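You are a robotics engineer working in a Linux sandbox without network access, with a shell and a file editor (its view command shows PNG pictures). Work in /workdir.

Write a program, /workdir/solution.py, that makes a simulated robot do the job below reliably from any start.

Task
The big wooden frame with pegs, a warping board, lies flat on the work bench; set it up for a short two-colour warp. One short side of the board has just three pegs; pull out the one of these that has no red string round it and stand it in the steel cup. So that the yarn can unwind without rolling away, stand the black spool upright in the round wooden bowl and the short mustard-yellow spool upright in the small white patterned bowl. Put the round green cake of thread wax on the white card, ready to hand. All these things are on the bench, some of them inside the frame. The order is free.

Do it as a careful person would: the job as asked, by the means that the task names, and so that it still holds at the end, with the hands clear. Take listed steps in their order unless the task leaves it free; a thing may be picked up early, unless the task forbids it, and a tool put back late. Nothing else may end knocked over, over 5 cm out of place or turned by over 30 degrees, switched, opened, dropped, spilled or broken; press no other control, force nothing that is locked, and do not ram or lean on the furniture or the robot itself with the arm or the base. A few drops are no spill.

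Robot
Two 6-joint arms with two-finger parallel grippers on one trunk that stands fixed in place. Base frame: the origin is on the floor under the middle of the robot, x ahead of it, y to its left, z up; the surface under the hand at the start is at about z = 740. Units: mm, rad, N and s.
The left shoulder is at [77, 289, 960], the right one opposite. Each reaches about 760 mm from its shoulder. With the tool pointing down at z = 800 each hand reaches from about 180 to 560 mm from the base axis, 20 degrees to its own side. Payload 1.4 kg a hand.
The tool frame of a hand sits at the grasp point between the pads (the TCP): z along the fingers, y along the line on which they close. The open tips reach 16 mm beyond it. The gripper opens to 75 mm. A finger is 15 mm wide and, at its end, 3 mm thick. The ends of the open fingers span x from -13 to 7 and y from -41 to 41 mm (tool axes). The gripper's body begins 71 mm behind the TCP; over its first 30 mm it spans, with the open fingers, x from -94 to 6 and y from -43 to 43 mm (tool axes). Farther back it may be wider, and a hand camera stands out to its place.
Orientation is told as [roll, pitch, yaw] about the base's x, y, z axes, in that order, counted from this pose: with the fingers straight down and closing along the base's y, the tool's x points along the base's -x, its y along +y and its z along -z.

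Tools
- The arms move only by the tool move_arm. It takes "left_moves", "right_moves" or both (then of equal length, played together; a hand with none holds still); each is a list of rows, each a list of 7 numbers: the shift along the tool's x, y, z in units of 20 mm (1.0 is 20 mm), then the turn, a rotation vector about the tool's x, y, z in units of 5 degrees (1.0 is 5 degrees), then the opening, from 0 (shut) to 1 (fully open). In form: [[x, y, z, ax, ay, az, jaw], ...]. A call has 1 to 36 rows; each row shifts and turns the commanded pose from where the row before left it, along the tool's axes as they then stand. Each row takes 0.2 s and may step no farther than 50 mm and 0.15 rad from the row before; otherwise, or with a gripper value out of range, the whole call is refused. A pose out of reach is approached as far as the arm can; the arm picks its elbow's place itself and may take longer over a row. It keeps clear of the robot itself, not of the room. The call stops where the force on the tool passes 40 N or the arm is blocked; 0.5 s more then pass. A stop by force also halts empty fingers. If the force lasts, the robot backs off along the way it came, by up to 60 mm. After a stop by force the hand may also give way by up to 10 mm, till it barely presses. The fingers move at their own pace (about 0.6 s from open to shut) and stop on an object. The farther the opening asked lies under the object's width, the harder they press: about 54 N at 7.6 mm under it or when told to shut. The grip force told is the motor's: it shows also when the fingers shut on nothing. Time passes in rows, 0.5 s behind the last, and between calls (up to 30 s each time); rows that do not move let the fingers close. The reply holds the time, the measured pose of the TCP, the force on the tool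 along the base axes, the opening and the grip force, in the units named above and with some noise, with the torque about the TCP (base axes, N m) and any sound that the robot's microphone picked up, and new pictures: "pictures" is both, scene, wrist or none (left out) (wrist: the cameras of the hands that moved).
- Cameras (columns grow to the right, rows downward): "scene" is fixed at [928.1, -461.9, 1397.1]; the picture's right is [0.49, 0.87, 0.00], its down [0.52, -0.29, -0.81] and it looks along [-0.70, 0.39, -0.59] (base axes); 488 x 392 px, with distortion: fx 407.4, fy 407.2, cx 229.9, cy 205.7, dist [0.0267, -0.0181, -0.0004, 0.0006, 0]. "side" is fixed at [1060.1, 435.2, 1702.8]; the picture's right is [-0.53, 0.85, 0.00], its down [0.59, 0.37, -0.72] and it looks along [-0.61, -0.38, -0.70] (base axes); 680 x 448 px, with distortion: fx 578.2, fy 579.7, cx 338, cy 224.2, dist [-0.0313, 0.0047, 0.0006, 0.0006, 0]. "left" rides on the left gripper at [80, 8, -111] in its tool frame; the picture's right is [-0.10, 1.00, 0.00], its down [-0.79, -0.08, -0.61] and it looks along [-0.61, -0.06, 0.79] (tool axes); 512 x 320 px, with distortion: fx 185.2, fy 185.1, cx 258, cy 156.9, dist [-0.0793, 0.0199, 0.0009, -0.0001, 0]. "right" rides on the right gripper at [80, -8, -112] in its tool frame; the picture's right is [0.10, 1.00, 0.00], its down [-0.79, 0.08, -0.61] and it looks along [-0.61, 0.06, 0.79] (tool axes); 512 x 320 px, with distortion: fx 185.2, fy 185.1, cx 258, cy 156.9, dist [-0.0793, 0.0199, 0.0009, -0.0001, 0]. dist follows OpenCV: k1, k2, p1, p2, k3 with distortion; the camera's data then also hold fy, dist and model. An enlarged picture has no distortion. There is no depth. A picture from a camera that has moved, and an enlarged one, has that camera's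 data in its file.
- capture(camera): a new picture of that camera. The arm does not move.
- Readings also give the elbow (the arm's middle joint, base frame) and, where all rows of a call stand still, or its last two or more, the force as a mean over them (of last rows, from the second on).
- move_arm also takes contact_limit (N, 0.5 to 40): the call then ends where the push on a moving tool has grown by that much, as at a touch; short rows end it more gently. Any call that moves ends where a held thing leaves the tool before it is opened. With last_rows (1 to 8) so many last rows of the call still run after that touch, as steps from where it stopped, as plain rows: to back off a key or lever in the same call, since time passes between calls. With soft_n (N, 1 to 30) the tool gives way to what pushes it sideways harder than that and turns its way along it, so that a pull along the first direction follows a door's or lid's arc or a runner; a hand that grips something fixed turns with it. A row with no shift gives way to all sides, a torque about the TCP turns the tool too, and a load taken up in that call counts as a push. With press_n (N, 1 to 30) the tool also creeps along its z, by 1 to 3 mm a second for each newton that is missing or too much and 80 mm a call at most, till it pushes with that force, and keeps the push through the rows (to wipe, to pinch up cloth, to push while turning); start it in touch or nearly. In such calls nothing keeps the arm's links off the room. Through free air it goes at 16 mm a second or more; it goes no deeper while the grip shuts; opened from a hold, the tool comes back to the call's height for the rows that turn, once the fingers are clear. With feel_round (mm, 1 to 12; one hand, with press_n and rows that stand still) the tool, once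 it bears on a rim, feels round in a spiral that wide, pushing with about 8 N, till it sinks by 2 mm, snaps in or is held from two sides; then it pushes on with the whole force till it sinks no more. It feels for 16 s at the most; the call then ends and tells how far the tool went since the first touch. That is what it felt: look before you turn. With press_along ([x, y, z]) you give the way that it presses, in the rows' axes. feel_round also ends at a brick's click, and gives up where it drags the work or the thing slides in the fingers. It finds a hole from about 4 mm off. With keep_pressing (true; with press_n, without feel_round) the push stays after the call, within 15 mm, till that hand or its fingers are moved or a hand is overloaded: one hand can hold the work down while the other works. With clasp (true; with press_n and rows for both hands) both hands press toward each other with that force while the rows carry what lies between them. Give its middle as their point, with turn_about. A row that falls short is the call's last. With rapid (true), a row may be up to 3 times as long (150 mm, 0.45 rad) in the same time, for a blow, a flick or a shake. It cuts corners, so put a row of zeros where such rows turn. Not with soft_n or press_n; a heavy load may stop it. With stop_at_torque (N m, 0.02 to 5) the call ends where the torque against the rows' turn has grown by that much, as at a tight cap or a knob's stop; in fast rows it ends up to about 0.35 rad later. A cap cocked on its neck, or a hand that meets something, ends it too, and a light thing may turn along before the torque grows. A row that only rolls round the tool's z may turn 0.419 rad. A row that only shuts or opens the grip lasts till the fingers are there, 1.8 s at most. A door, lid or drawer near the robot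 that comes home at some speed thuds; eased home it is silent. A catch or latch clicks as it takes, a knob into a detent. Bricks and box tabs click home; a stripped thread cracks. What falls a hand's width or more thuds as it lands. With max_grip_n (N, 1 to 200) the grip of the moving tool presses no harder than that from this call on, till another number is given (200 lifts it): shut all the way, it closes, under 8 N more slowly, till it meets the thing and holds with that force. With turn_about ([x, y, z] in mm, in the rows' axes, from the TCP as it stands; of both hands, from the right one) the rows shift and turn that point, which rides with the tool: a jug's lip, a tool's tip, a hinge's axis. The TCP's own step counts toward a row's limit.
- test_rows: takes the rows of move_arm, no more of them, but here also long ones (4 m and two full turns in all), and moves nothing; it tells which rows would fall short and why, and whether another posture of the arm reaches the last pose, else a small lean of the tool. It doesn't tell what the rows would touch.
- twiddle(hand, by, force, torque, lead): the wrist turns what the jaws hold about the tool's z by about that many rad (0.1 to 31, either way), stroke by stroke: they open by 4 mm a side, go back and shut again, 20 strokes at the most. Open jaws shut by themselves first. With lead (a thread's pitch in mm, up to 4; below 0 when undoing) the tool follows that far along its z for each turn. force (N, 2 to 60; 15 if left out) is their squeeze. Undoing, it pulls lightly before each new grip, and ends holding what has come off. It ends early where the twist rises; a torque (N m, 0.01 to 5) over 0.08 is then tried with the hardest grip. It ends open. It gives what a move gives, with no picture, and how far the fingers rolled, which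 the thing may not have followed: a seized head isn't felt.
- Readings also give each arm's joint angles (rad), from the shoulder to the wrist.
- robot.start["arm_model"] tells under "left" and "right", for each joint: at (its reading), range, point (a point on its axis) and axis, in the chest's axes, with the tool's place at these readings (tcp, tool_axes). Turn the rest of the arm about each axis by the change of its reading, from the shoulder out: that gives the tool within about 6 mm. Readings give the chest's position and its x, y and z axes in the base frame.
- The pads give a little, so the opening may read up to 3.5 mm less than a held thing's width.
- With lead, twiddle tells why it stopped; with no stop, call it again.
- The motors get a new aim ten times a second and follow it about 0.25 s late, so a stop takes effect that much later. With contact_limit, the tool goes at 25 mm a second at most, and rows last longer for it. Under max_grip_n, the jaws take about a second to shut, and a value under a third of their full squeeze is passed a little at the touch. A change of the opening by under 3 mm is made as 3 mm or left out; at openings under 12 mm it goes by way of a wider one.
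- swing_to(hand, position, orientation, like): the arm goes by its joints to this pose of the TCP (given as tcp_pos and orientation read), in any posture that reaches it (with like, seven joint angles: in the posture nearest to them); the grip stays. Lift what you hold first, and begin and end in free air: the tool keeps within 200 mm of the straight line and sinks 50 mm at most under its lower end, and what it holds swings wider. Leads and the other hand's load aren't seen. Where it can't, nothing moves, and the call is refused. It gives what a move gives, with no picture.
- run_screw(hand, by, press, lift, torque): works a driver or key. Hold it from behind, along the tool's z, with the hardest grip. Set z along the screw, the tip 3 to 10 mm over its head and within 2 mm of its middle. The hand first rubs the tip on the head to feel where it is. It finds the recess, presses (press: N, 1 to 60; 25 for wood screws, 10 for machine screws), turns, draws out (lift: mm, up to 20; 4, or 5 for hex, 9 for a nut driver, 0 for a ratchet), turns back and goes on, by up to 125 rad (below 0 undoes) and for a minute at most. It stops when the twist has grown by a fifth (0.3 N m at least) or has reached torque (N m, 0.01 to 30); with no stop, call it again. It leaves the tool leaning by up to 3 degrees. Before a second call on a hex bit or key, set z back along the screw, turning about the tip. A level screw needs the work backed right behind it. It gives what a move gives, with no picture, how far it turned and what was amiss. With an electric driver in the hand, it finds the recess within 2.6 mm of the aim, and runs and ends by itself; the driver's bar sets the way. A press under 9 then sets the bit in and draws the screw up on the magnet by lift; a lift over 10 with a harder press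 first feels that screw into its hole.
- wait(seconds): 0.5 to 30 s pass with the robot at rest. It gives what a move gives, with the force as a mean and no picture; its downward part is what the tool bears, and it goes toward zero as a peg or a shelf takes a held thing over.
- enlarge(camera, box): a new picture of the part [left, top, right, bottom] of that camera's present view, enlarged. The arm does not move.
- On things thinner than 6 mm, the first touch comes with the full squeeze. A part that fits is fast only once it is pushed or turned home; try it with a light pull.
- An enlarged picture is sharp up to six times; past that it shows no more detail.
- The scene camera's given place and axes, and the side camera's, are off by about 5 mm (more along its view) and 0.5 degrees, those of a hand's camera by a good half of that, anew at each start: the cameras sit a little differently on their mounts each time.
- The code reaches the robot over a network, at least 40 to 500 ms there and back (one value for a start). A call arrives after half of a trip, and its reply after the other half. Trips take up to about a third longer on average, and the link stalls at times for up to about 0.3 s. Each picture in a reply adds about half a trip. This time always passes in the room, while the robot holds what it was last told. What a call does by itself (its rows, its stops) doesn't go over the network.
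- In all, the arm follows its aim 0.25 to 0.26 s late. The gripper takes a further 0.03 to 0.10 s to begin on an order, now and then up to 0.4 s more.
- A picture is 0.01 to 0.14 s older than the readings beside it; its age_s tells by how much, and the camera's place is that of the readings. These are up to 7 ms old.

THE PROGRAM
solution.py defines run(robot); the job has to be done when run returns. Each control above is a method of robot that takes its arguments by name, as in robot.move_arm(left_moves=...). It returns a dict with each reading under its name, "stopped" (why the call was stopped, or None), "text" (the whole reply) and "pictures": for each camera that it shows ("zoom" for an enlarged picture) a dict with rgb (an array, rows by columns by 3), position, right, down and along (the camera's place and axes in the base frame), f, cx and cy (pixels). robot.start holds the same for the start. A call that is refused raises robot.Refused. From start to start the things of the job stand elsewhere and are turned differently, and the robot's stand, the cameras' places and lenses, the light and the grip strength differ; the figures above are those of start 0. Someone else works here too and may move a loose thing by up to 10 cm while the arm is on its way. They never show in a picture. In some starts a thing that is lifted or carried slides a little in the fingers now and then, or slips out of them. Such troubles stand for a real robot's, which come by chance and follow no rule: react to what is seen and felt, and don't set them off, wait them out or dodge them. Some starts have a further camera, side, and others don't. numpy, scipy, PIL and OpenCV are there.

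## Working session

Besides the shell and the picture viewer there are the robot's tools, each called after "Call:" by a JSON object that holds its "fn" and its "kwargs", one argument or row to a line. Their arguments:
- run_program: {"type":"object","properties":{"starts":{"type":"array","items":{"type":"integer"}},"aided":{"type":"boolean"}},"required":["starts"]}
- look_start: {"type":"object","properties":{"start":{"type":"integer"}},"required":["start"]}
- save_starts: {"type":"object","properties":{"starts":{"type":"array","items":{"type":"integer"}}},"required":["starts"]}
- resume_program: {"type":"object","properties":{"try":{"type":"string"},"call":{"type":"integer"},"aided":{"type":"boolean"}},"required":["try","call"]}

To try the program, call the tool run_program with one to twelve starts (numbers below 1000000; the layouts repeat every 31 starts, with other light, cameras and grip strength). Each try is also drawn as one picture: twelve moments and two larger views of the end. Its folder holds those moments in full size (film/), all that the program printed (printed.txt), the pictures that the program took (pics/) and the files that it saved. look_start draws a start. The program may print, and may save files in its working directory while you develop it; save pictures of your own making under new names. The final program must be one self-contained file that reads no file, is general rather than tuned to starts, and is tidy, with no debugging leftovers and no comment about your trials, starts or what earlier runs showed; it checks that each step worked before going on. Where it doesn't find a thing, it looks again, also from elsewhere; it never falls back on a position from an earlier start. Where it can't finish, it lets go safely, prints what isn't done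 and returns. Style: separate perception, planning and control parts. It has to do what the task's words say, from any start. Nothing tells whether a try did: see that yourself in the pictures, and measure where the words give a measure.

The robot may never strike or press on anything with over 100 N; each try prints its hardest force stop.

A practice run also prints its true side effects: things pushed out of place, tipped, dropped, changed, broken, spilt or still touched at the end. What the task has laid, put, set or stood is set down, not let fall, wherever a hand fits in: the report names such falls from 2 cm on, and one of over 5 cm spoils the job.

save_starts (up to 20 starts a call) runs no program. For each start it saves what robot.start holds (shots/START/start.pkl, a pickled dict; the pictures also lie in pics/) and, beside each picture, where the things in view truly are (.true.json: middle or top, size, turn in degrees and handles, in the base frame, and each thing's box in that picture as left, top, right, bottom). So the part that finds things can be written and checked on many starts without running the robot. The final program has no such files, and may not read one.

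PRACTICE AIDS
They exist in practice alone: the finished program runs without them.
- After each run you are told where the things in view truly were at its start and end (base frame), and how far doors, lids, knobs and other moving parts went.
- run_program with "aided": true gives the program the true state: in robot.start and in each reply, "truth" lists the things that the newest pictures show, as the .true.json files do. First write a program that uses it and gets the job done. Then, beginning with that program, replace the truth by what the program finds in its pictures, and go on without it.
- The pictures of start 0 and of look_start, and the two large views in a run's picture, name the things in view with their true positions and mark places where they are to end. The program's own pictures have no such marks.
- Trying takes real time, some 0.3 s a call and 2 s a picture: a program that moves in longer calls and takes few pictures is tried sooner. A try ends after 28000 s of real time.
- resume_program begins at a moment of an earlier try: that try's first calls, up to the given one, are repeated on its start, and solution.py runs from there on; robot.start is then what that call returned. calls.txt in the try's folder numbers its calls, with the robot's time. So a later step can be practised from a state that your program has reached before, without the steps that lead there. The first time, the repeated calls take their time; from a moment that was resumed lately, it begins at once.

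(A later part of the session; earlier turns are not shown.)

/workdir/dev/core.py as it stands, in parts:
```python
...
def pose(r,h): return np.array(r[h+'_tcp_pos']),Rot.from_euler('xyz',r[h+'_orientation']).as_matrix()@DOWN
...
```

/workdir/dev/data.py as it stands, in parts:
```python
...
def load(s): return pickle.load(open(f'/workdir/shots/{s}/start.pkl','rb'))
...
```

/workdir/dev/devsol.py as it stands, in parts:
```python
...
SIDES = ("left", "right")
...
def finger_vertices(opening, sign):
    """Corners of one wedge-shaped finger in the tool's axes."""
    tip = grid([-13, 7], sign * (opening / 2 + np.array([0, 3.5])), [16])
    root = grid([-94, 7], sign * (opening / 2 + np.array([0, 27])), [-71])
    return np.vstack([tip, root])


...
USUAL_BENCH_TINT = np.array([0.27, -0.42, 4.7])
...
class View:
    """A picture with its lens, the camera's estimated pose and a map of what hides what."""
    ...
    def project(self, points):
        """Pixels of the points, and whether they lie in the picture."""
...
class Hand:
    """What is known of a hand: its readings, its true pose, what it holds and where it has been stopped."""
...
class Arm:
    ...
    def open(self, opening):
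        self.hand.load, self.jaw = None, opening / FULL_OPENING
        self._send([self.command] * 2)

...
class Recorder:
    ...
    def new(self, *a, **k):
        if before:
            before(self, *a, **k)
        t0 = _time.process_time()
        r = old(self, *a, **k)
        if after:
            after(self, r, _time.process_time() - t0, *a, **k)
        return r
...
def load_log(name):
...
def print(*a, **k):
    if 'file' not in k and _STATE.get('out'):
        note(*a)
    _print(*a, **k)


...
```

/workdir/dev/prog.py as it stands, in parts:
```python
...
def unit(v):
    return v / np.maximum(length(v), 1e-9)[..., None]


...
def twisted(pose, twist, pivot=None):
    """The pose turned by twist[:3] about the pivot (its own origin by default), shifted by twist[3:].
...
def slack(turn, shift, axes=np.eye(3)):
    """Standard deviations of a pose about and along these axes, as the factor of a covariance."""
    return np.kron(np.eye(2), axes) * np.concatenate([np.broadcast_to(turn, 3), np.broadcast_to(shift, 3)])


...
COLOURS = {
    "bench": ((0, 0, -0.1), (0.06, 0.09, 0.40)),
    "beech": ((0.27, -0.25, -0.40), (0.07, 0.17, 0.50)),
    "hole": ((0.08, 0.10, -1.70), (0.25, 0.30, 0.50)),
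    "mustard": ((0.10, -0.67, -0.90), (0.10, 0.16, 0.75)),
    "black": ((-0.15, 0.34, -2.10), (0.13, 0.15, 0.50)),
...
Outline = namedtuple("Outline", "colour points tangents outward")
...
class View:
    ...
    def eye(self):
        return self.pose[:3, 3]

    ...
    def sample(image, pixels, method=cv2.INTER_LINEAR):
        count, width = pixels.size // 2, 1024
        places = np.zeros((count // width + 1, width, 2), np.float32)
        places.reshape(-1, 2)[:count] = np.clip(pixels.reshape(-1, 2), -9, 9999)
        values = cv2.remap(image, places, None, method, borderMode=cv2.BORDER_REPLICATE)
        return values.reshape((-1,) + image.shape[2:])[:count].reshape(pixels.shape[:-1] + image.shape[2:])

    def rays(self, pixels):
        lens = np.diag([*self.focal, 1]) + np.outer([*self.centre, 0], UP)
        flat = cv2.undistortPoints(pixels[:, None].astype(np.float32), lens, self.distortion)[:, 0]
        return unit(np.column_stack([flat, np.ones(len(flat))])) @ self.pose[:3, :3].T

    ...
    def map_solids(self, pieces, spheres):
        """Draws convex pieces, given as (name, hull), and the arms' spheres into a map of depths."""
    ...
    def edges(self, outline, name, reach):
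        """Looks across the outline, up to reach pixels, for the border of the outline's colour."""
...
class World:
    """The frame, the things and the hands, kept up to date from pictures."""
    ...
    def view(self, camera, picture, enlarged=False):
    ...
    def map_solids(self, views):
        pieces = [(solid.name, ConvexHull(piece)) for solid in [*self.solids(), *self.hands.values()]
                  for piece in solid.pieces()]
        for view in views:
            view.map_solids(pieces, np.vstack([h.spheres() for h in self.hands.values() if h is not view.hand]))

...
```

View /workdir/dev/tips.png

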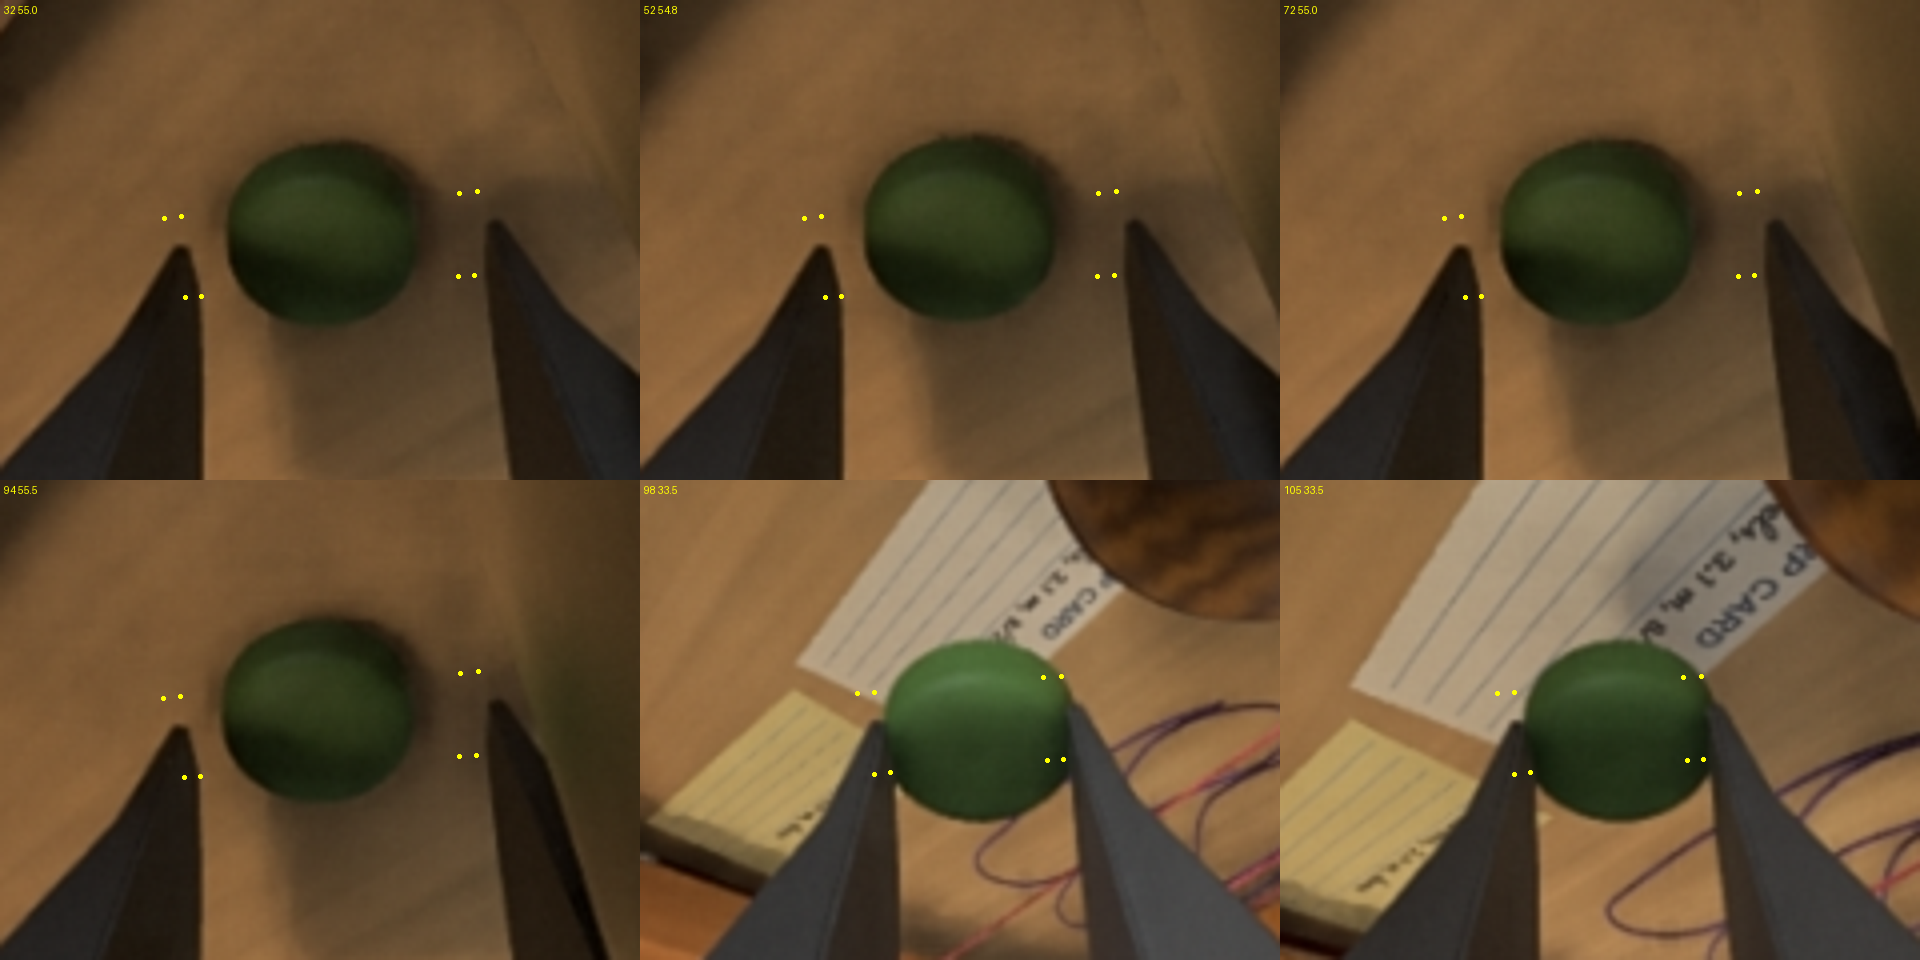

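```bash
cd /workdir && cat parts/2_view.py
```

```text
# ======================================================================================
# Perception: single pictures
# ======================================================================================

Edges = namedtuple("Edges", "points offsets quality gradients")
USUAL_BENCH_TINT = np.array([0.27, -0.42, 4.7])


def camera_pose(picture):
    axes = np.column_stack([picture["right"], picture["down"], picture["along"]])
    return frame(Rotation.from_matrix(axes).as_matrix(), picture["position"])


class View:
    """A picture with its lens, the camera's estimated pose and a map of what hides what."""

    def __init__(self, picture, pose, bench_tint):
        self.pose, self.bench_tint = pose, bench_tint
        self.pivot = self.eye
        self.focal = np.array([picture["f"], picture.get("fy", picture["f"])])
        self.centre = np.array([picture["cx"], picture["cy"]]) - 0.5
        self.distortion = np.array(picture.get("dist", np.zeros(5)))
        self.rgb = cv2.GaussianBlur(np.asarray(picture["rgb"], np.float32), (0, 0), 0.7)
        self.size = np.array(self.rgb.shape[1::-1])
        red, green, blue = np.moveaxis(np.log(self.rgb + 6), -1, 0)
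        self.tint = np.dstack([red - green, blue - green, green])
        self._likeness = {}
        self.map_solids([], [])

    @property
    def eye(self):
        return self.pose[:3, 3]

    def project(self, points):
        """Pixels of the points, and whether they lie in the picture."""
        local = to_local(self.pose, points)
        flat = local[..., :2] / np.maximum(local[..., 2:], 1e-3)
        x, y = flat[..., 0], flat[..., 1]
        k1, k2, p1, p2 = self.distortion[:4]
        r2 = np.minimum(x * x + y * y, 4)
        skew = np.stack([2 * p1 * x * y + p2 * (r2 + 2 * x * x), p1 * (r2 + 2 * y * y) + 2 * p2 * x * y], -1)
        pixels = flat * (1 + r2 * (k1 + k2 * r2))[..., None] + skew * (r2 < 4)[..., None]
        pixels = pixels * self.focal + self.centre
        inside = (local[..., 2] > 15) & (r2 < 3.5) & ((pixels > 2) & (pixels < self.size - 3)).all(-1)
        return pixels, inside

    def scale(self, point):
        """Pixels per mm at the point."""
        return self.focal[0] / length(point - self.eye)

    @staticmethod
    def sample(image, pixels, method=cv2.INTER_LINEAR):
        count, width = pixels.size // 2, 1024
        places = np.zeros((count // width + 1, width, 2), np.float32)
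        places.reshape(-1, 2)[:count] = np.clip(pixels.reshape(-1, 2), -9, 9999)
        values = cv2.remap(image, places, None, method, borderMode=cv2.BORDER_REPLICATE)
        return values.reshape((-1,) + image.shape[2:])[:count].reshape(pixels.shape[:-1] + image.shape[2:])

    def rays(self, pixels):
        lens = np.diag([*self.focal, 1]) + np.outer([*self.centre, 0], UP)
        flat = cv2.undistortPoints(pixels[:, None].astype(np.float32), lens, self.distortion)[:, 0]
        return unit(np.column_stack([flat, np.ones(len(flat))])) @ self.pose[:3, :3].T

    def _covered(self, corners):
        """The pixels, as (column, row), in and just around the convex hull of the corners."""
        hull = cv2.convexHull(np.round(np.clip(corners, -3000, 3000)).astype(np.int32))
        mask = cv2.polylines(np.zeros(self.rgb.shape[:2], np.uint8), [hull], True, 1, 4)
        pixels = cv2.findNonZero(cv2.fillConvexPoly(mask, hull, 1))
        return np.zeros((0, 2), int) if pixels is None else pixels.reshape(-1, 2)

    def _draw(self, name, pixels, depths):
        """Each pixel keeps the nearest depth, whose it is, and the nearest depth of any other solid."""
        label = self.labels.setdefault(name, len(self.labels) + 1)
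        near, owner, other = self.depths[pixels[:, 1], pixels[:, 0]].T
        self.depths[pixels[:, 1], pixels[:, 0]] = np.column_stack([
            np.minimum(near, depths), np.where(depths < near, label, owner),
            np.where(owner == label, other, np.minimum(other, np.maximum(near, depths)))])

    def map_solids(self, pieces, spheres):
        """Draws convex pieces, given as (name, hull), and the arms' spheres into a map of depths."""
        self.labels, self.depths = {}, np.full(self.rgb.shape, 1e5, np.float32)
        for name, hull in pieces:
            ahead = hull.points[to_local(self.pose, hull.points)[:, 2] > 15]
            pixels = self._covered(self.project(ahead)[0]) if len(ahead) > 2 else ()
            heights = hull.equations @ np.append(self.eye, 1)
            if len(pixels) and heights.max() > 0:
                slopes = np.maximum(-self.rays(pixels) @ hull.equations[heights > 0, :3].T, 1e-3)
                depths = (heights[heights > 0] / slopes).max(1)
                self._draw(name, pixels, np.minimum(depths, length(ahead - self.eye).max()))
        for *centre, radius in spheres:
            depth = to_local(self.pose, centre)[2]
            if depth > 1.5 * radius:
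                disc = self.project(centre)[0] + ring(self.focal[0] * radius / depth, 0, 12)[:, :2]
                self._draw("arms", self._covered(disc), length(centre - self.eye) - radius)

    def visible(self, points, name=None):
        """Pixels of the points, and whether they are in sight; the named solid does not hide them."""
        pixels, inside = self.project(points)
        near, owner, other = np.moveaxis(self.sample(self.depths, pixels, cv2.INTER_NEAREST), -1, 0)
        front = np.where(owner == self.labels.get(name, 0), other, near)
        return pixels, inside & (front > length(points - self.eye) - 3)

    def balance(self):
        """Takes the bench's colour in this picture as the reference for all other colours."""
        pixels, seen = self.visible(grid(np.arange(230, 700, 6), np.arange(-520, 520, 6), [BENCH_Z]))
        tints, expected = self.sample(self.tint, pixels[seen]), self.bench_tint
        for width in (0.08, 0.06, 0.05, 0.04, 0.04):
            weights = np.exp(-0.5 * (((tints - self.bench_tint) / [width, 1.5 * width, 0.45]) ** 2).sum(1))
            self.bench_tint = (weights @ tints + 20 * expected) / (weights.sum() + 20)
        self._likeness = {}

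    def likeness(self, colour):
        """For each pixel, from 0 to 1, how well it matches the named colour."""
        if colour not in self._likeness:
            mean, spread = COLOURS[colour]
            off = (self.tint - np.float32(self.bench_tint + mean)) / np.float32(spread)
            self._likeness[colour] = 1 / (1 + (dot(off, off) / 6) ** 2)
        return self._likeness[colour]

    def edges(self, outline, name, reach):
        """Looks across the outline, up to reach pixels, for the border of the outline's colour."""
        pixels, seen = self.visible(outline.points, name)
        points, pixels = outline.points[seen], pixels[seen]
        if not len(points):
            return Edges(points, np.zeros(0), np.zeros(0), points)
        slopes = (self.project(points[:, None] + 0.1 * np.eye(3))[0] - pixels[:, None]) / 0.1
        along = unit(np.einsum("ni,nij->nj", outline.tangents[seen], slopes))
        normals = along[:, ::-1] * [1, -1]
        normals *= np.sign(np.einsum("ni,nij,nj->n", outline.outward[seen], slopes, normals))[:, None]

        steps = np.arange(-np.ceil(reach) - 3, np.ceil(reach) + 3.1, 0.5)
        strips = (pixels[:, None, None] + steps[:, None, None] * normals[:, None, None]
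                  + np.array([-1, 0, 1])[:, None] * along[:, None, None])
        rgb = self.sample(self.rgb, strips).mean(2)
        like = self.sample(self.likeness(outline.colour), strips).mean(2)
        change = (rgb[:, 5:-3] - rgb[:, 3:-5]) / ((rgb[:, 8:] + rgb[:, :-8]) / 2 + 10)
        red, green, blue = np.moveaxis(change, -1, 0)
        strength = np.sqrt(9 * (red - green) ** 2 + 4 * (blue - green) ** 2 + green ** 2)
        fitting = np.clip(like[:, :-8] - like[:, 8:], 0, 1) + 0.15 * like[:, :-8] + 0.05
        steps = steps[5:-5]
        before, peak, after = strength[:, :-2], strength[:, 1:-1], strength[:, 2:]
        quality = ((peak >= before) & (peak > after)) * np.minimum(peak / 0.15, 1) * fitting[:, 1:-1]
        best = np.arange(len(points)), np.argmax(quality * np.exp(-0.85 * (steps / reach) ** 2), 1)
        bend = np.minimum(before[best] - 2 * peak[best] + after[best], -1e-9)
        offsets = steps[best[1]] + np.clip(0.25 * (before[best] - after[best]) / bend, -0.5, 0.5)
        return Edges(points, offsets, np.minimum(quality[best], 1), np.einsum("nij,nj->ni", slopes, normals))


def refine(views, bodies, free, reaches):
    """Moves the free cameras and bodies till the bodies' outlines lie on the edges in the pictures.

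    free maps a view or a body to the factor of its pose's prior covariance; the edges are sought
    within each of the reaches in turn.  Returns the covariance that is left for each free pose.
    """
    first = {item: (item.pose, item.pivot.copy()) for item in free}
    slots = {item: slice(6 * i, 6 * i + 6) for i, item in enumerate(free)}
    state, information = np.zeros(6 * len(free)), np.eye(6 * len(free))
    for reach in reaches:
        rows, offsets, quality, noise = [], [], [], []
        for view, body in itertools.product(views, bodies):
            for outline in body.outlines(view.eye) if view in free or body in free else ():
                edges = view.edges(outline, body.name, reach)
                row = np.zeros((len(edges.offsets), len(state)))
                for item, sign in ((body, 1), (view, -1)):
                    if item in free:
                        lever = np.cross(edges.points - first[item][1], edges.gradients)
                        row[:, slots[item]] = sign * np.hstack([lever, edges.gradients]) @ free[item]
                rows.append(row)
                offsets.append(edges.offsets)
                quality.append(edges.quality)
                noise.append(np.hypot(max(0.5, reach / 3), 0.5 * length(edges.gradients)))
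        rows, offsets, quality, noise = map(np.concatenate, (rows, offsets, quality, noise))
        step = np.zeros(len(state))
        for _ in range(4):
            weights = 0.3 * quality / (noise ** 2 + (offsets - rows @ step) ** 2)
            information = rows.T @ (rows * weights[:, None]) + np.eye(len(state))
            step = np.linalg.solve(information, rows.T @ (weights * offsets) - state)
        state += step
        for item, (pose, pivot) in first.items():
            item.pose = twisted(pose, free[item] @ state[slots[item]], pivot)
    left = np.linalg.inv(information)
    return {item: free[item] @ left[slot, slot] @ free[item].T for item, slot in slots.items()}


def edge_support(view, body):
    """The share of the body's outline that is in sight, and how well the picture bears that part out."""
    outlines = body.outlines(view.eye)
    _, offsets, quality, gradients = map(np.concatenate, zip(*(view.edges(o, body.name, 3) for o in outlines)))
    close = np.abs(offsets) < np.hypot(1.2, 1.2 * length(gradients))
    share = len(quality) / sum(len(outline.points) for outline in outlines)
    return share, float(np.sum(np.minimum(2.5 * quality, 1) * close) / max(len(quality), 1))


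def colour_support(view, body, shifts):
    """For the body moved by each of the shifts: the share in sight, and how much its colour stands out."""
    shape = body.shape
    vertices = to_world(body.pose, shape.mouth if shape.mouth_colour else shape.vertices)
    middles = vertices.mean(0) + shifts
    vertices = (vertices - vertices.mean(0))[::3 if len(vertices) > 12 else 1]
    first, second = across(unit(middles - view.eye))
    spokes = ring(1, 0, 12)
    outward = spokes[:, :1] * first[:, None] + spokes[:, 1:2] * second[:, None]
    rim = vertices[np.argmax(outward.astype(np.float32) @ vertices.T.astype(np.float32), -1)]
    between_corners = (rim + np.roll(rim, 1, axis=1)) / 2
    within = np.hstack([0.75 * rim[:, ::2], 0.75 * between_corners[:, 1::2], 0.35 * rim[:, ::2]])
    around = np.hstack([rim + 9 * outward, between_corners + 9 * unit(outward + np.roll(outward, 1, axis=1))])
    means, shares = [], []
    for offsets in (within, around):
        pixels, seen = view.visible(middles[:, None] + offsets, body.name)
        like = view.sample(view.likeness(shape.mouth_colour or shape.colour), pixels)
        means.append(((like * seen).sum(1) + 0.3) / (seen.sum(1) + 1))
        shares.append(seen.mean(1))
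    return np.minimum(*shares), means[0] - means[1]


def weight_of(view, point):
    """Pictures count the less the coarser they show the point."""
    return np.minimum(1.0, view.scale(point) / 0.45) ** 2


def evidence(views, body):
    """How many full sights of the body the pictures give, and how well they bear it out, from 0 to 1."""
    sights = support = 0.0
    for view in views:
        share, edges = edge_support(view, body)
        if body.name == "peg":  # Its colour tells little against the bench or in the shade of the cup.
            colour = 1.3 * edges
        else:
            colour = colour_support(view, body, np.zeros((1, 3)))[1][0] / 0.6
        weight = weight_of(view, body.middle) * share ** 2
        sights += weight
        support += weight * (edges + np.clip(colour, 0, 1)) / 2
    return sights, support / max(sights, 1e-6)


def string_redness(view, peg):
    """How much redder than its bare wood the reddest band round the peg's lower part is; None if hidden."""
    facing = unit(np.cross(np.cross(peg.axis, view.eye - peg.middle), peg.axis))
    spokes = spin(np.outer(np.linspace(-0.8, 0.8, 9), peg.axis)) @ facing
    heights = np.arange(HOLE_DEPTH + 4, HOLE_DEPTH + 60, 0.3)
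    pixels, seen = view.visible(peg.foot + heights[:, None, None] * peg.axis + 8 * spokes, peg.name)
    if seen.mean() < 0.9:
        return None
    redness = view.sample(view.tint, pixels)[..., :2].sum(-1)
    return np.median(redness.max(0) - np.median(redness, axis=0))


def tube_prominence(view, spool):
    """How plainly the spool, seen side-on, has a tube sticking out of its top: a border runs along both its sides."""
    aside = unit(np.cross(spool.middle - view.eye, spool.axis))
    spots = grid(TUBE_RADIUS + np.array([-3.5, 3.5]), [-1, 1], spool.shape.height + np.arange(-4, 9, 0.5))
    pixels = view.project(spool.foot + spots[:, :1] * spots[:, 1:2] * aside + spots[:, 2:] * spool.axis)[0]
    on, beside = view.sample(view.tint, pixels).reshape(2, 2, -1, 3)
    return np.lib.stride_tricks.sliding_window_view(length(on - beside), 9, axis=1).min(-1).max(-1).prod() ** 0.5


def frame_contrast(view, board, moves):
    """How well the rails stand out in the picture if the frame is moved in each of these ways."""
    points, weights = board.probes(view.eye)
    like = cv2.GaussianBlur(view.likeness("beech"), (0, 0), 1.5) - 0.4
    scores = []
    for chunk in np.array_split(moves, len(moves) // 1000 + 1):
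        pixels, seen = view.visible(to_world(chunk, points), board.name)
        scores.append((view.sample(like, pixels) * seen) @ weights / len(weights))
    return np.concatenate(scores)
```

```bash
cd /workdir && export OMP_NUM_THREADS=1 && ls shots | wc -l && ls shots | tr '\n' ' ' && ls runs | wc -l && cat > dev/t_tips2.py <<'E'
import sys,glob,json,pickle
sys.path.insert(0,'dev')
from devsol import *
from PIL import Image, ImageDraw
tiles=[]
logs=[('3003',load_log('036_start3003')[0][2])]+[(s,pickle.load(open(f'shots/{s}/start.pkl','rb'))) for s in ('200','201','202','203','204')]
for name,st in logs:
    hand=Hand(st,'left')
    p=st['pictures']['left']
    v=View(p,hand.mount,USUAL_BENCH_TINT)
    im=Image.fromarray(np.asarray(p['rgb'])).crop((106,100,426,320)).resize((640,440),Image.BICUBIC)
    d=ImageDraw.Draw(im)
    for s in (-1,1):
        px,_=v.project(finger_vertices(st['left_width'],s))
        for q in px:
            x,y=(q[0]+0.5-106)*2,(q[1]+0.5-100)*2
            d.ellipse((x-2,y-2,x+2,y+2),fill=(255,255,0))
    d.text((4,4),name+' '+str(hand.mount[:3,3])+' f%.1f'%p['f'],fill=(255,255,0))
    tiles.append(im)
sheet=Image.new('RGB',(1920,880))
for i,t in enumerate(tiles): sheet.paste(t,((i%3)*640,(i//3)*440))
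sheet.save('dev/tips.png')
E
python dev/t_tips2.py
```

```text
71
0 1 10 11 12 13 14 15 16 17 18 19 2 20 200 201 202 203 204 205 206 207 208 209 21 210 211 212 213 214 215 216 217 218 219 22 220 221 222 223 224 225 226 227 228 229 23 230 231 232 233 234 235 236 237 238 239 24 25 26 27 28 29 3 30 4 5 6 7 8 9 140
```

View /workdir/dev/tips.png

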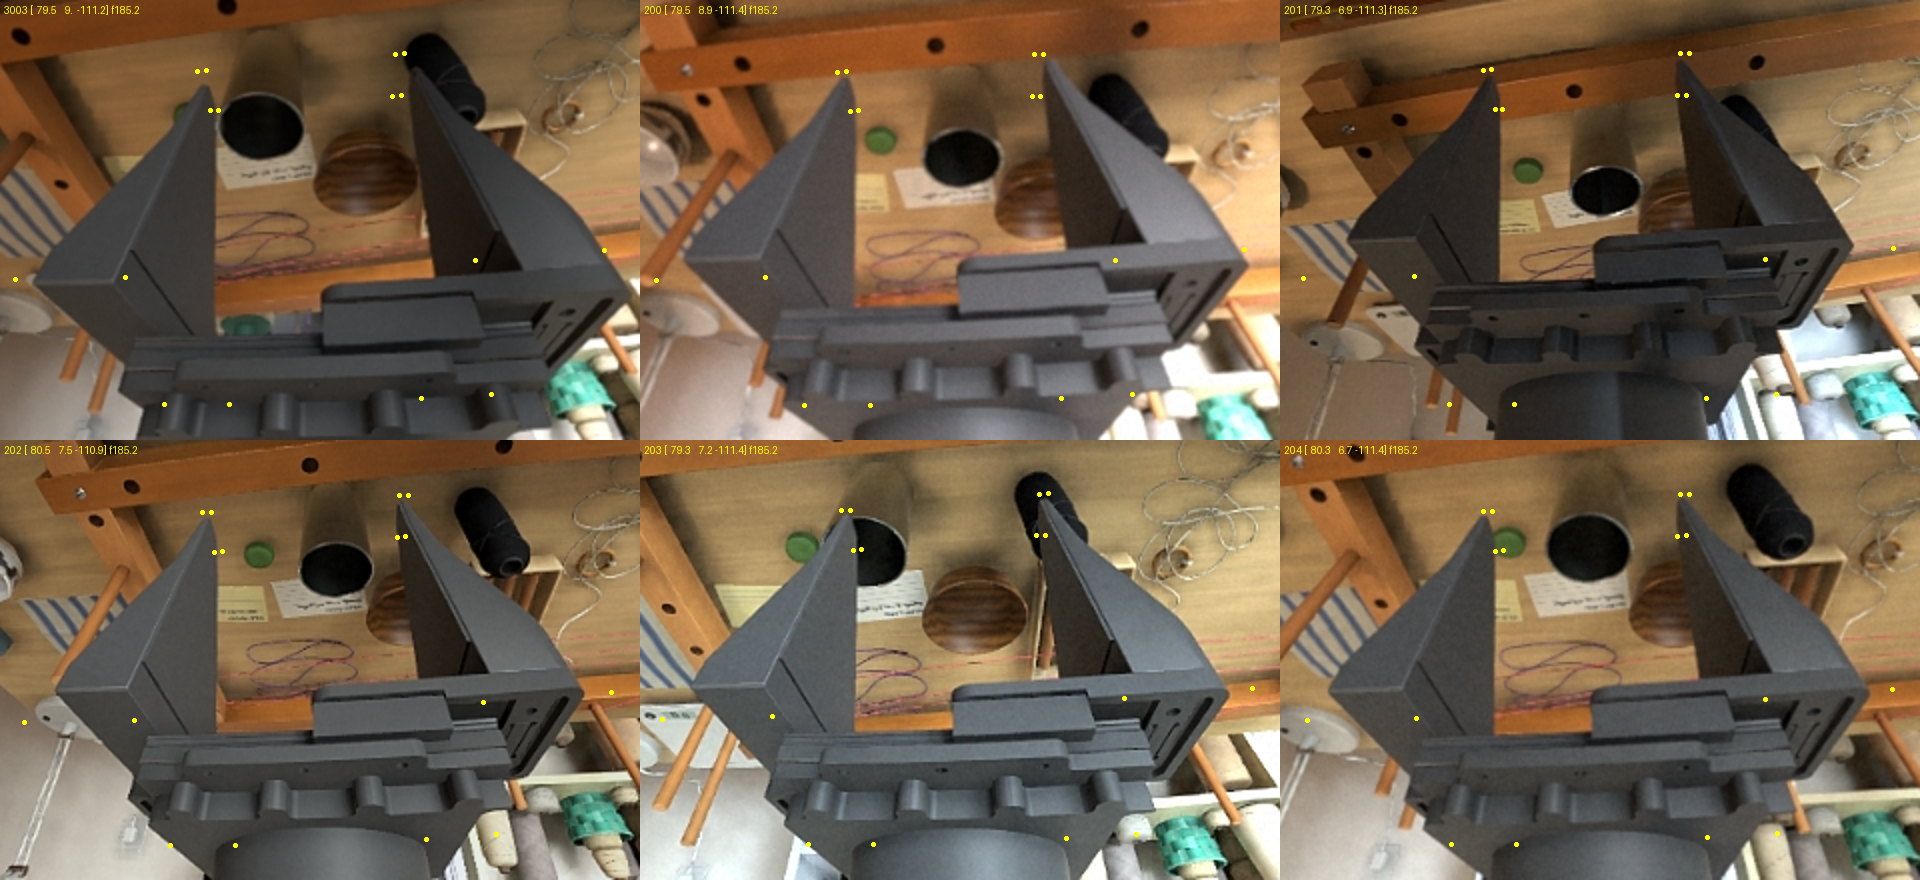

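```bash
cd /workdir && export OMP_NUM_THREADS=1 && cat > dev/t_tips3.py <<'E'
import sys,glob,json,pickle
sys.path.insert(0,'dev')
from devsol import *
from PIL import Image, ImageDraw
sheet=Image.new('RGB',(1500,1500))
for j,(s,side) in enumerate((('202','left'),('202','right'))):
    st=pickle.load(open(f'shots/{s}/start.pkl','rb'))
    p=st['pictures'][side]
    im=Image.fromarray(np.asarray(p['rgb'])).crop((106,120,406,270)).resize((1500,750),Image.BICUBIC)
    d=ImageDraw.Draw(im)
    for x in range(110,406,20):
        d.text(((x+0.5-106)*5,2),str(x),fill=(255,255,0)); d.line(((x+0.5-106)*5,0,(x+0.5-106)*5,8),fill=(255,255,0))
    for y in range(130,270,20):
        d.text((2,(y+0.5-120)*5),str(y),fill=(255,255,0)); d.line((0,(y+0.5-120)*5,8,(y+0.5-120)*5),fill=(255,255,0))
    sheet.paste(im,(0,750*j))
sheet.save('dev/tips.png')
sheet=Image.new('RGB',(6*320,4*200))
for j,s in enumerate(range(205,229)):
    st=pickle.load(open(f'shots/{s}/start.pkl','rb'))
    sheet.paste(Image.fromarray(np.asarray(st['pictures']['right']['rgb'])).crop((96,100,416,300)),((j%6)*320,(j//6)*200))
sheet.save('dev/tips2.png')
print(sorted({pickle.load(open(f,'rb'))[s+'_width'] for f in glob.glob('shots/*/start.pkl') for s in SIDES}))
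E
python dev/t_tips3.py
```

```text
[74.9, 75.0, 75.1, 75.2]
```

View /workdir/dev/tips.png

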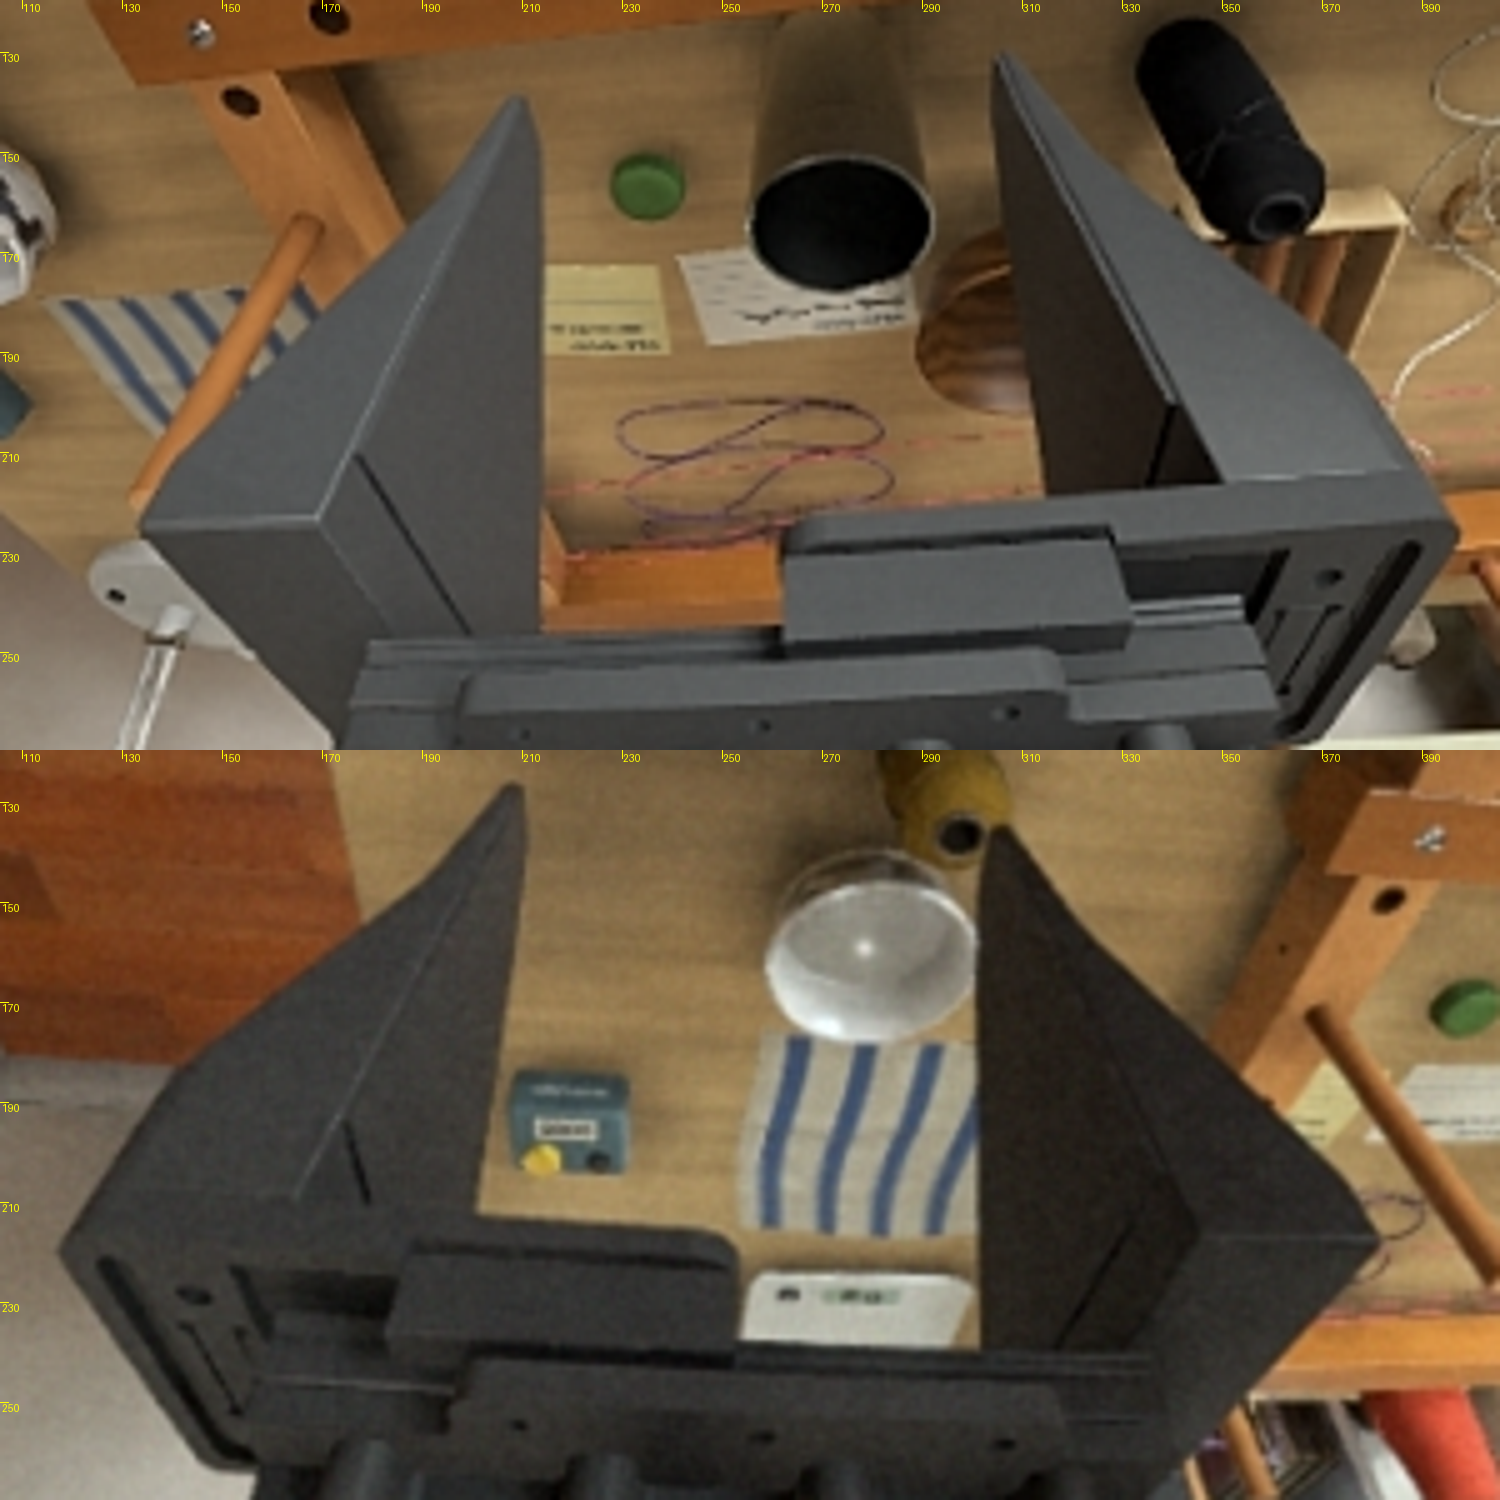

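View /workdir/dev/tips2.png

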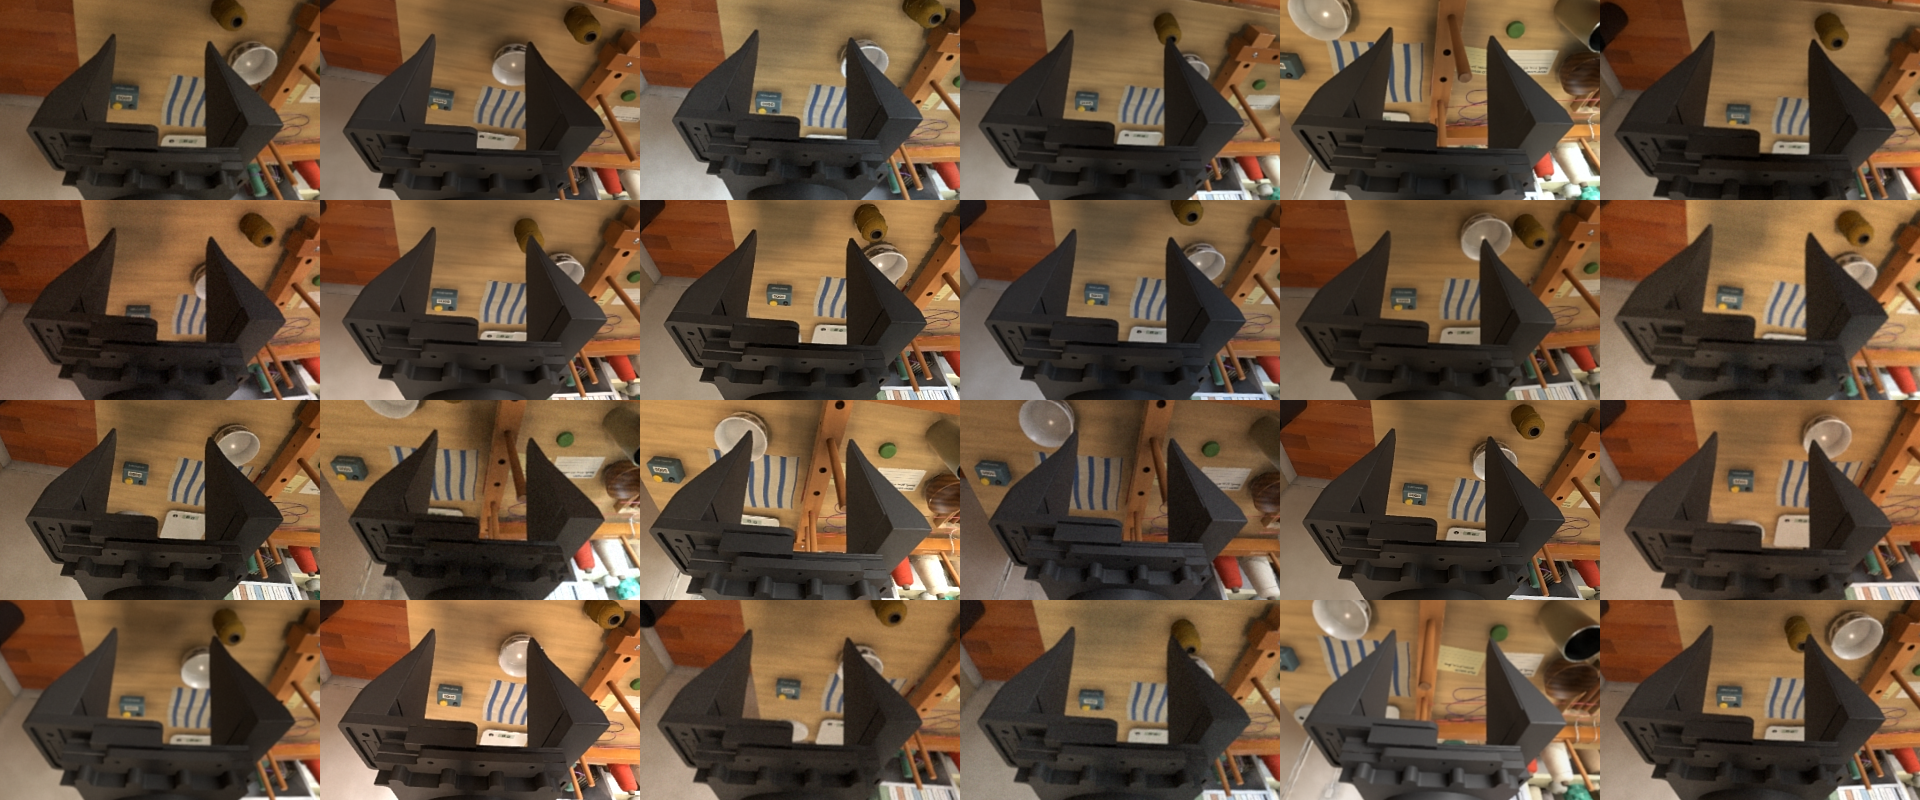

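```bash
cd /workdir && export OMP_NUM_THREADS=1 && cat > dev/t_mount.py <<'E'
import sys,glob,json,pickle
sys.path.insert(0,'dev')
from prog import *
from PIL import Image, ImageDraw
np.set_printoptions(precision=2,suppress=True,linewidth=200)
starts={f.split('/')[1]:pickle.load(open(f,'rb')) for f in sorted(glob.glob('shots/*/start.pkl'))}
views=[]
for s,st in starts.items():
    w=World(st)
    for side in SIDES:
        v=w.view(side,st['pictures'][side]); h=w.hands[side]
        v.pose=v.first=h.mount; v.pivot=v.eye; v.map_solids([],[]); v.tag=(s,side); v.st=np.zeros(6)
        views.append(v)
# colour
cols=[]
for v in views:
    pts=np.array([[x,sg*(37.5+o),z] for sg in(-1,1) for x,o,z in ((0,0,-20),(-20,0,-35),(5,9,-35),(5,12,-50),(-8,0,-15))])
    cols.append(v.sample(v.tint,v.project(pts)[0])-v.bench_tint)
cols=np.array(cols).reshape(-1,3)
print('colour',np.median(cols,0),np.percentile(cols,[3,16,84,97],axis=0))
pickle.dump([(v.tag,v.bench_tint) for v in views],open('dev/tints.pkl','wb'))
v=[v for v in views if v.tag==('202','left')][0]
def hit(px,axis,val):
    r=v.rays(np.array([px],float))[0]; return v.eye+r*(val-v.eye[axis])/r[axis]
for px in ((214,225),(213.5,152),(209,138.5)): print('inner L',px,hit(px,1,-37.5))
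for px in ((313.5,212),(304,143),(304,131)): print('inner R',px,hit(px,1,37.5))
for px in ((209,138.5),(192,162),(143,208),(133.5,224),(169,223),(305,130),(323,155),(374,190),(397,225)): print('front',px,hit(px,0,6))
E
python dev/t_mount.py
```

```text
colour [-0.13  0.31 -0.82] [[-0.29  0.1  -1.34]
 [-0.25  0.18 -1.13]
 [-0.05  0.42 -0.37]
 [-0.    0.46 -0.13]]
inner L (214, 225) [-40.54 -37.5  -34.38]
inner L (213.5, 152) [ -5.52 -37.5   10.62]
inner L (209, 138.5) [  8.21 -37.5    9.72]
inner R (313.5, 212) [-39.86  37.5  -28.55]
inner R (304, 143) [-8.6  37.5  17.44]
inner R (304, 131) [ 1.48 37.5  20.01]
front (209, 138.5) [  6.   -38.88  13.41]
front (192, 162) [  6.   -44.63 -15.25]
front (143, 208) [  6.   -61.88 -52.05]
front (133.5, 224) [  6.   -62.18 -61.76]
front (169, 223) [  6.   -43.08 -61.82]
front (305, 130) [ 6.   36.83 13.88]
front (323, 155) [  6.    41.7  -18.54]
front (374, 190) [  6.    59.13 -49.79]
front (397, 225) [  6.    59.6  -69.67]
```

```bash
cd /workdir && export OMP_NUM_THREADS=1 && cat > dev/t_mount2.py <<'E'
import sys,glob,json,pickle
sys.path.insert(0,'dev')
from prog import *
from PIL import Image, ImageDraw
np.set_printoptions(precision=2,suppress=True,linewidth=200)
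COLOURS['gripper']=((-0.15,0.31,-0.8),(0.11,0.14,0.6))
starts={f.split('/')[1]:pickle.load(open(f,'rb')) for f in sorted(glob.glob('shots/*/start.pkl'))}
views=[]
for s,st in starts.items():
    w=World(st)
    for side in SIDES:
        v=w.view(side,st['pictures'][side]); h=w.hands[side]
        v.pose=v.first=h.mount; v.pivot=v.eye; v.map_solids([],[]); v.tag=(s,side); v.st=np.zeros(6)
        v.F=slack(0.005,[3,3,5],v.pose[:3,:3])
        views.append(v)
B0=np.array([[-36,0,-26],[-7,0,14],[4,0.5,16],[6,5.5,-16],[6,23,-50],[6,23,-64],[-25,23,-64]],float)
S=np.array([[.3,.01,5],[3,.01,2],[3,1,1],[1,2,3],[1,3,3],[1,3,4],[.3,3,4]])
B=B0.copy()
N=12
T=(np.arange(N)+0.5)/N
def outline(B,sg,eye,k):
    c=(B+[0,37.5,0])*[1,sg,1]
    p=c[k]+np.outer(T,c[k+1]-c[k]); t=np.tile(unit(c[k+1]-c[k]),(N,1))
    return Outline('gripper',p,t,SIGN*sg*np.cross(t,p-eye))
SIGN=1
o=outline(B,1,views[0].eye,0); print(unit(o.outward[0]))
if o.outward[0][1]>0: SIGN=-1
print('SIGN',SIGN)
for reach in (20,14,10,7,5,4,3,3,2,2,2):
    H=np.eye(21); g=-((B-B0)/S).ravel(); keep=[]; res=[]
    for v in views:
        A=[];C=[];off=[];w=[]
        for sg in (-1,1):
            for k in range(len(B)-1):
                o=outline(B,sg,v.eye,k); e=v.edges(o,'x',reach)
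                if len(e.offsets)!=N: continue
                a=np.zeros((N,7,3)); a[:,k]=(1-T)[:,None]*e.gradients*[1,sg,1]; a[:,k+1]=T[:,None]*e.gradients*[1,sg,1]
                A.append((a*S).reshape(N,-1)); C.append(-np.hstack([np.cross(e.points-v.pivot,e.gradients),e.gradients])@v.F)
                off.append(e.offsets); w.append(0.3*e.quality/(max(.5,reach/3)**2+e.offsets**2)); res.append((sg*(1 if v.tag[1]=='left' else -1),k,np.median(e.offsets),e.quality.mean()))
        A,C,off,w=map(np.concatenate,(A,C,off,w))
        Hc=C.T@(C*w[:,None])+np.eye(6); Hac=A.T@(C*w[:,None]); gc=C.T@(w*off)-v.st
        H+=A.T@(A*w[:,None])-Hac@np.linalg.solve(Hc,Hac.T); g+=A.T@(w*off)-Hac@np.linalg.solve(Hc,gc)
        keep.append((Hc,Hac,gc))
    d=np.linalg.solve(H,g); B+=d.reshape(7,3)*S
    for v,(Hc,Hac,gc) in zip(views,keep):
        v.st+=np.linalg.solve(Hc,gc-Hac.T@d); v.pose=twisted(v.first,v.F@v.st,v.pivot)
print(B)
res=np.array(res)
for sg in (-1,1):
    for k in range(6):
        m=(res[:,0]==sg)&(res[:,1]==k); print(sg,k,'%.2f +- %.2f q %.2f'%(res[m,2].mean(),res[m,2].std(),res[m,3].mean()))
st=np.array([v.st*[.005*57,.005*57,.005*57,3,3,5] for v in views])
print('mean',st[0::2].mean(0),st[1::2].mean(0),'sd',st.std(0),'max',np.abs(st).max(0))
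pickle.dump({v.tag:v.pose for v in views},open('dev/mounts.pkl','wb'))
E
python dev/t_mount2.py
```

```text
[-0.16 -0.98  0.11]
SIGN 1
[[-36.     0.   -26.11]
 [ -7.76  -0.    14.32]
 [  6.69   0.85  17.23]
 [  4.42   8.02 -11.39]
 [  7.95  21.26 -52.59]
 [ 12.75  18.07 -66.56]
 [-24.81  44.34 -48.71]]
-1 0 0.04 +- 0.28 q 0.53
-1 1 -0.07 +- 0.33 q 0.49
-1 2 -0.06 +- 0.24 q 0.55
-1 3 -0.04 +- 0.19 q 0.65
-1 4 0.37 +- 0.30 q 0.55
-1 5 -0.07 +- 0.35 q 0.60
1 0 -0.05 +- 0.20 q 0.59
1 1 0.07 +- 0.21 q 0.48
1 2 0.12 +- 0.32 q 0.50
1 3 0.15 +- 0.29 q 0.68
1 4 -0.09 +- 0.43 q 0.47
1 5 0.19 +- 0.59 q 0.48
mean [-0.05 -0.06  0.02  0.42  0.57  0.75] [ 0.03  0.04  0.01 -0.16  0.51  0.56] sd [0.09 0.11 0.1  1.66 1.6  3.32] max [0.26 0.29 0.35 4.61 4.97 9.59]
```

```bash
cd /workdir && export OMP_NUM_THREADS=1 && cp -r parts dev/parts_v3 && sed -i 's/,\[-25,23,-64\]\],float)/],float)/; s/^S=.*/S=np.array([[.3,.01,8],[5,.01,3],[4,1,2],[1,3,5],[1,4,5],[1,4,6]])/; s/np.eye(21)/np.eye(18)/; s/(N,7,3)/(N,6,3)/; s/reshape(7,3)/reshape(6,3)/; s/for k in range(6)/for k in range(5)/; s/slack(0.005,\[3,3,5\]/slack(0.005,[2,2,4]/; s/.005\*57,3,3,5/.005*57,2,2,4/' dev/t_mount2.py && python dev/t_mount2.py
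```

```text
[-0.16 -0.98  0.11]
SIGN 1
[[-36.     0.   -27.69]
 [ -7.    -0.    13.99]
 [  7.35   0.91  17.3 ]
 [  5.53   7.75 -11.74]
 [  8.36  21.31 -52.07]
 [  5.9   22.   -58.89]]
-1 0 0.08 +- 0.32 q 0.53
-1 1 0.00 +- 0.40 q 0.48
-1 2 -0.06 +- 0.30 q 0.55
-1 3 0.06 +- 0.25 q 0.65
-1 4 0.59 +- 0.90 q 0.44
1 0 -0.03 +- 0.19 q 0.59
1 1 0.07 +- 0.22 q 0.48
1 2 0.12 +- 0.26 q 0.50
1 3 0.08 +- 0.27 q 0.68
1 4 0.42 +- 0.40 q 0.47
mean [-0.03  0.01  0.06  0.14  0.26 -0.12] [ 0.03 -0.   -0.03 -0.   -0.16  0.27] sd [0.09 0.1  0.1  1.58 1.58 2.93] max [0.28 0.27 0.32 4.16 4.65 8.49]
```

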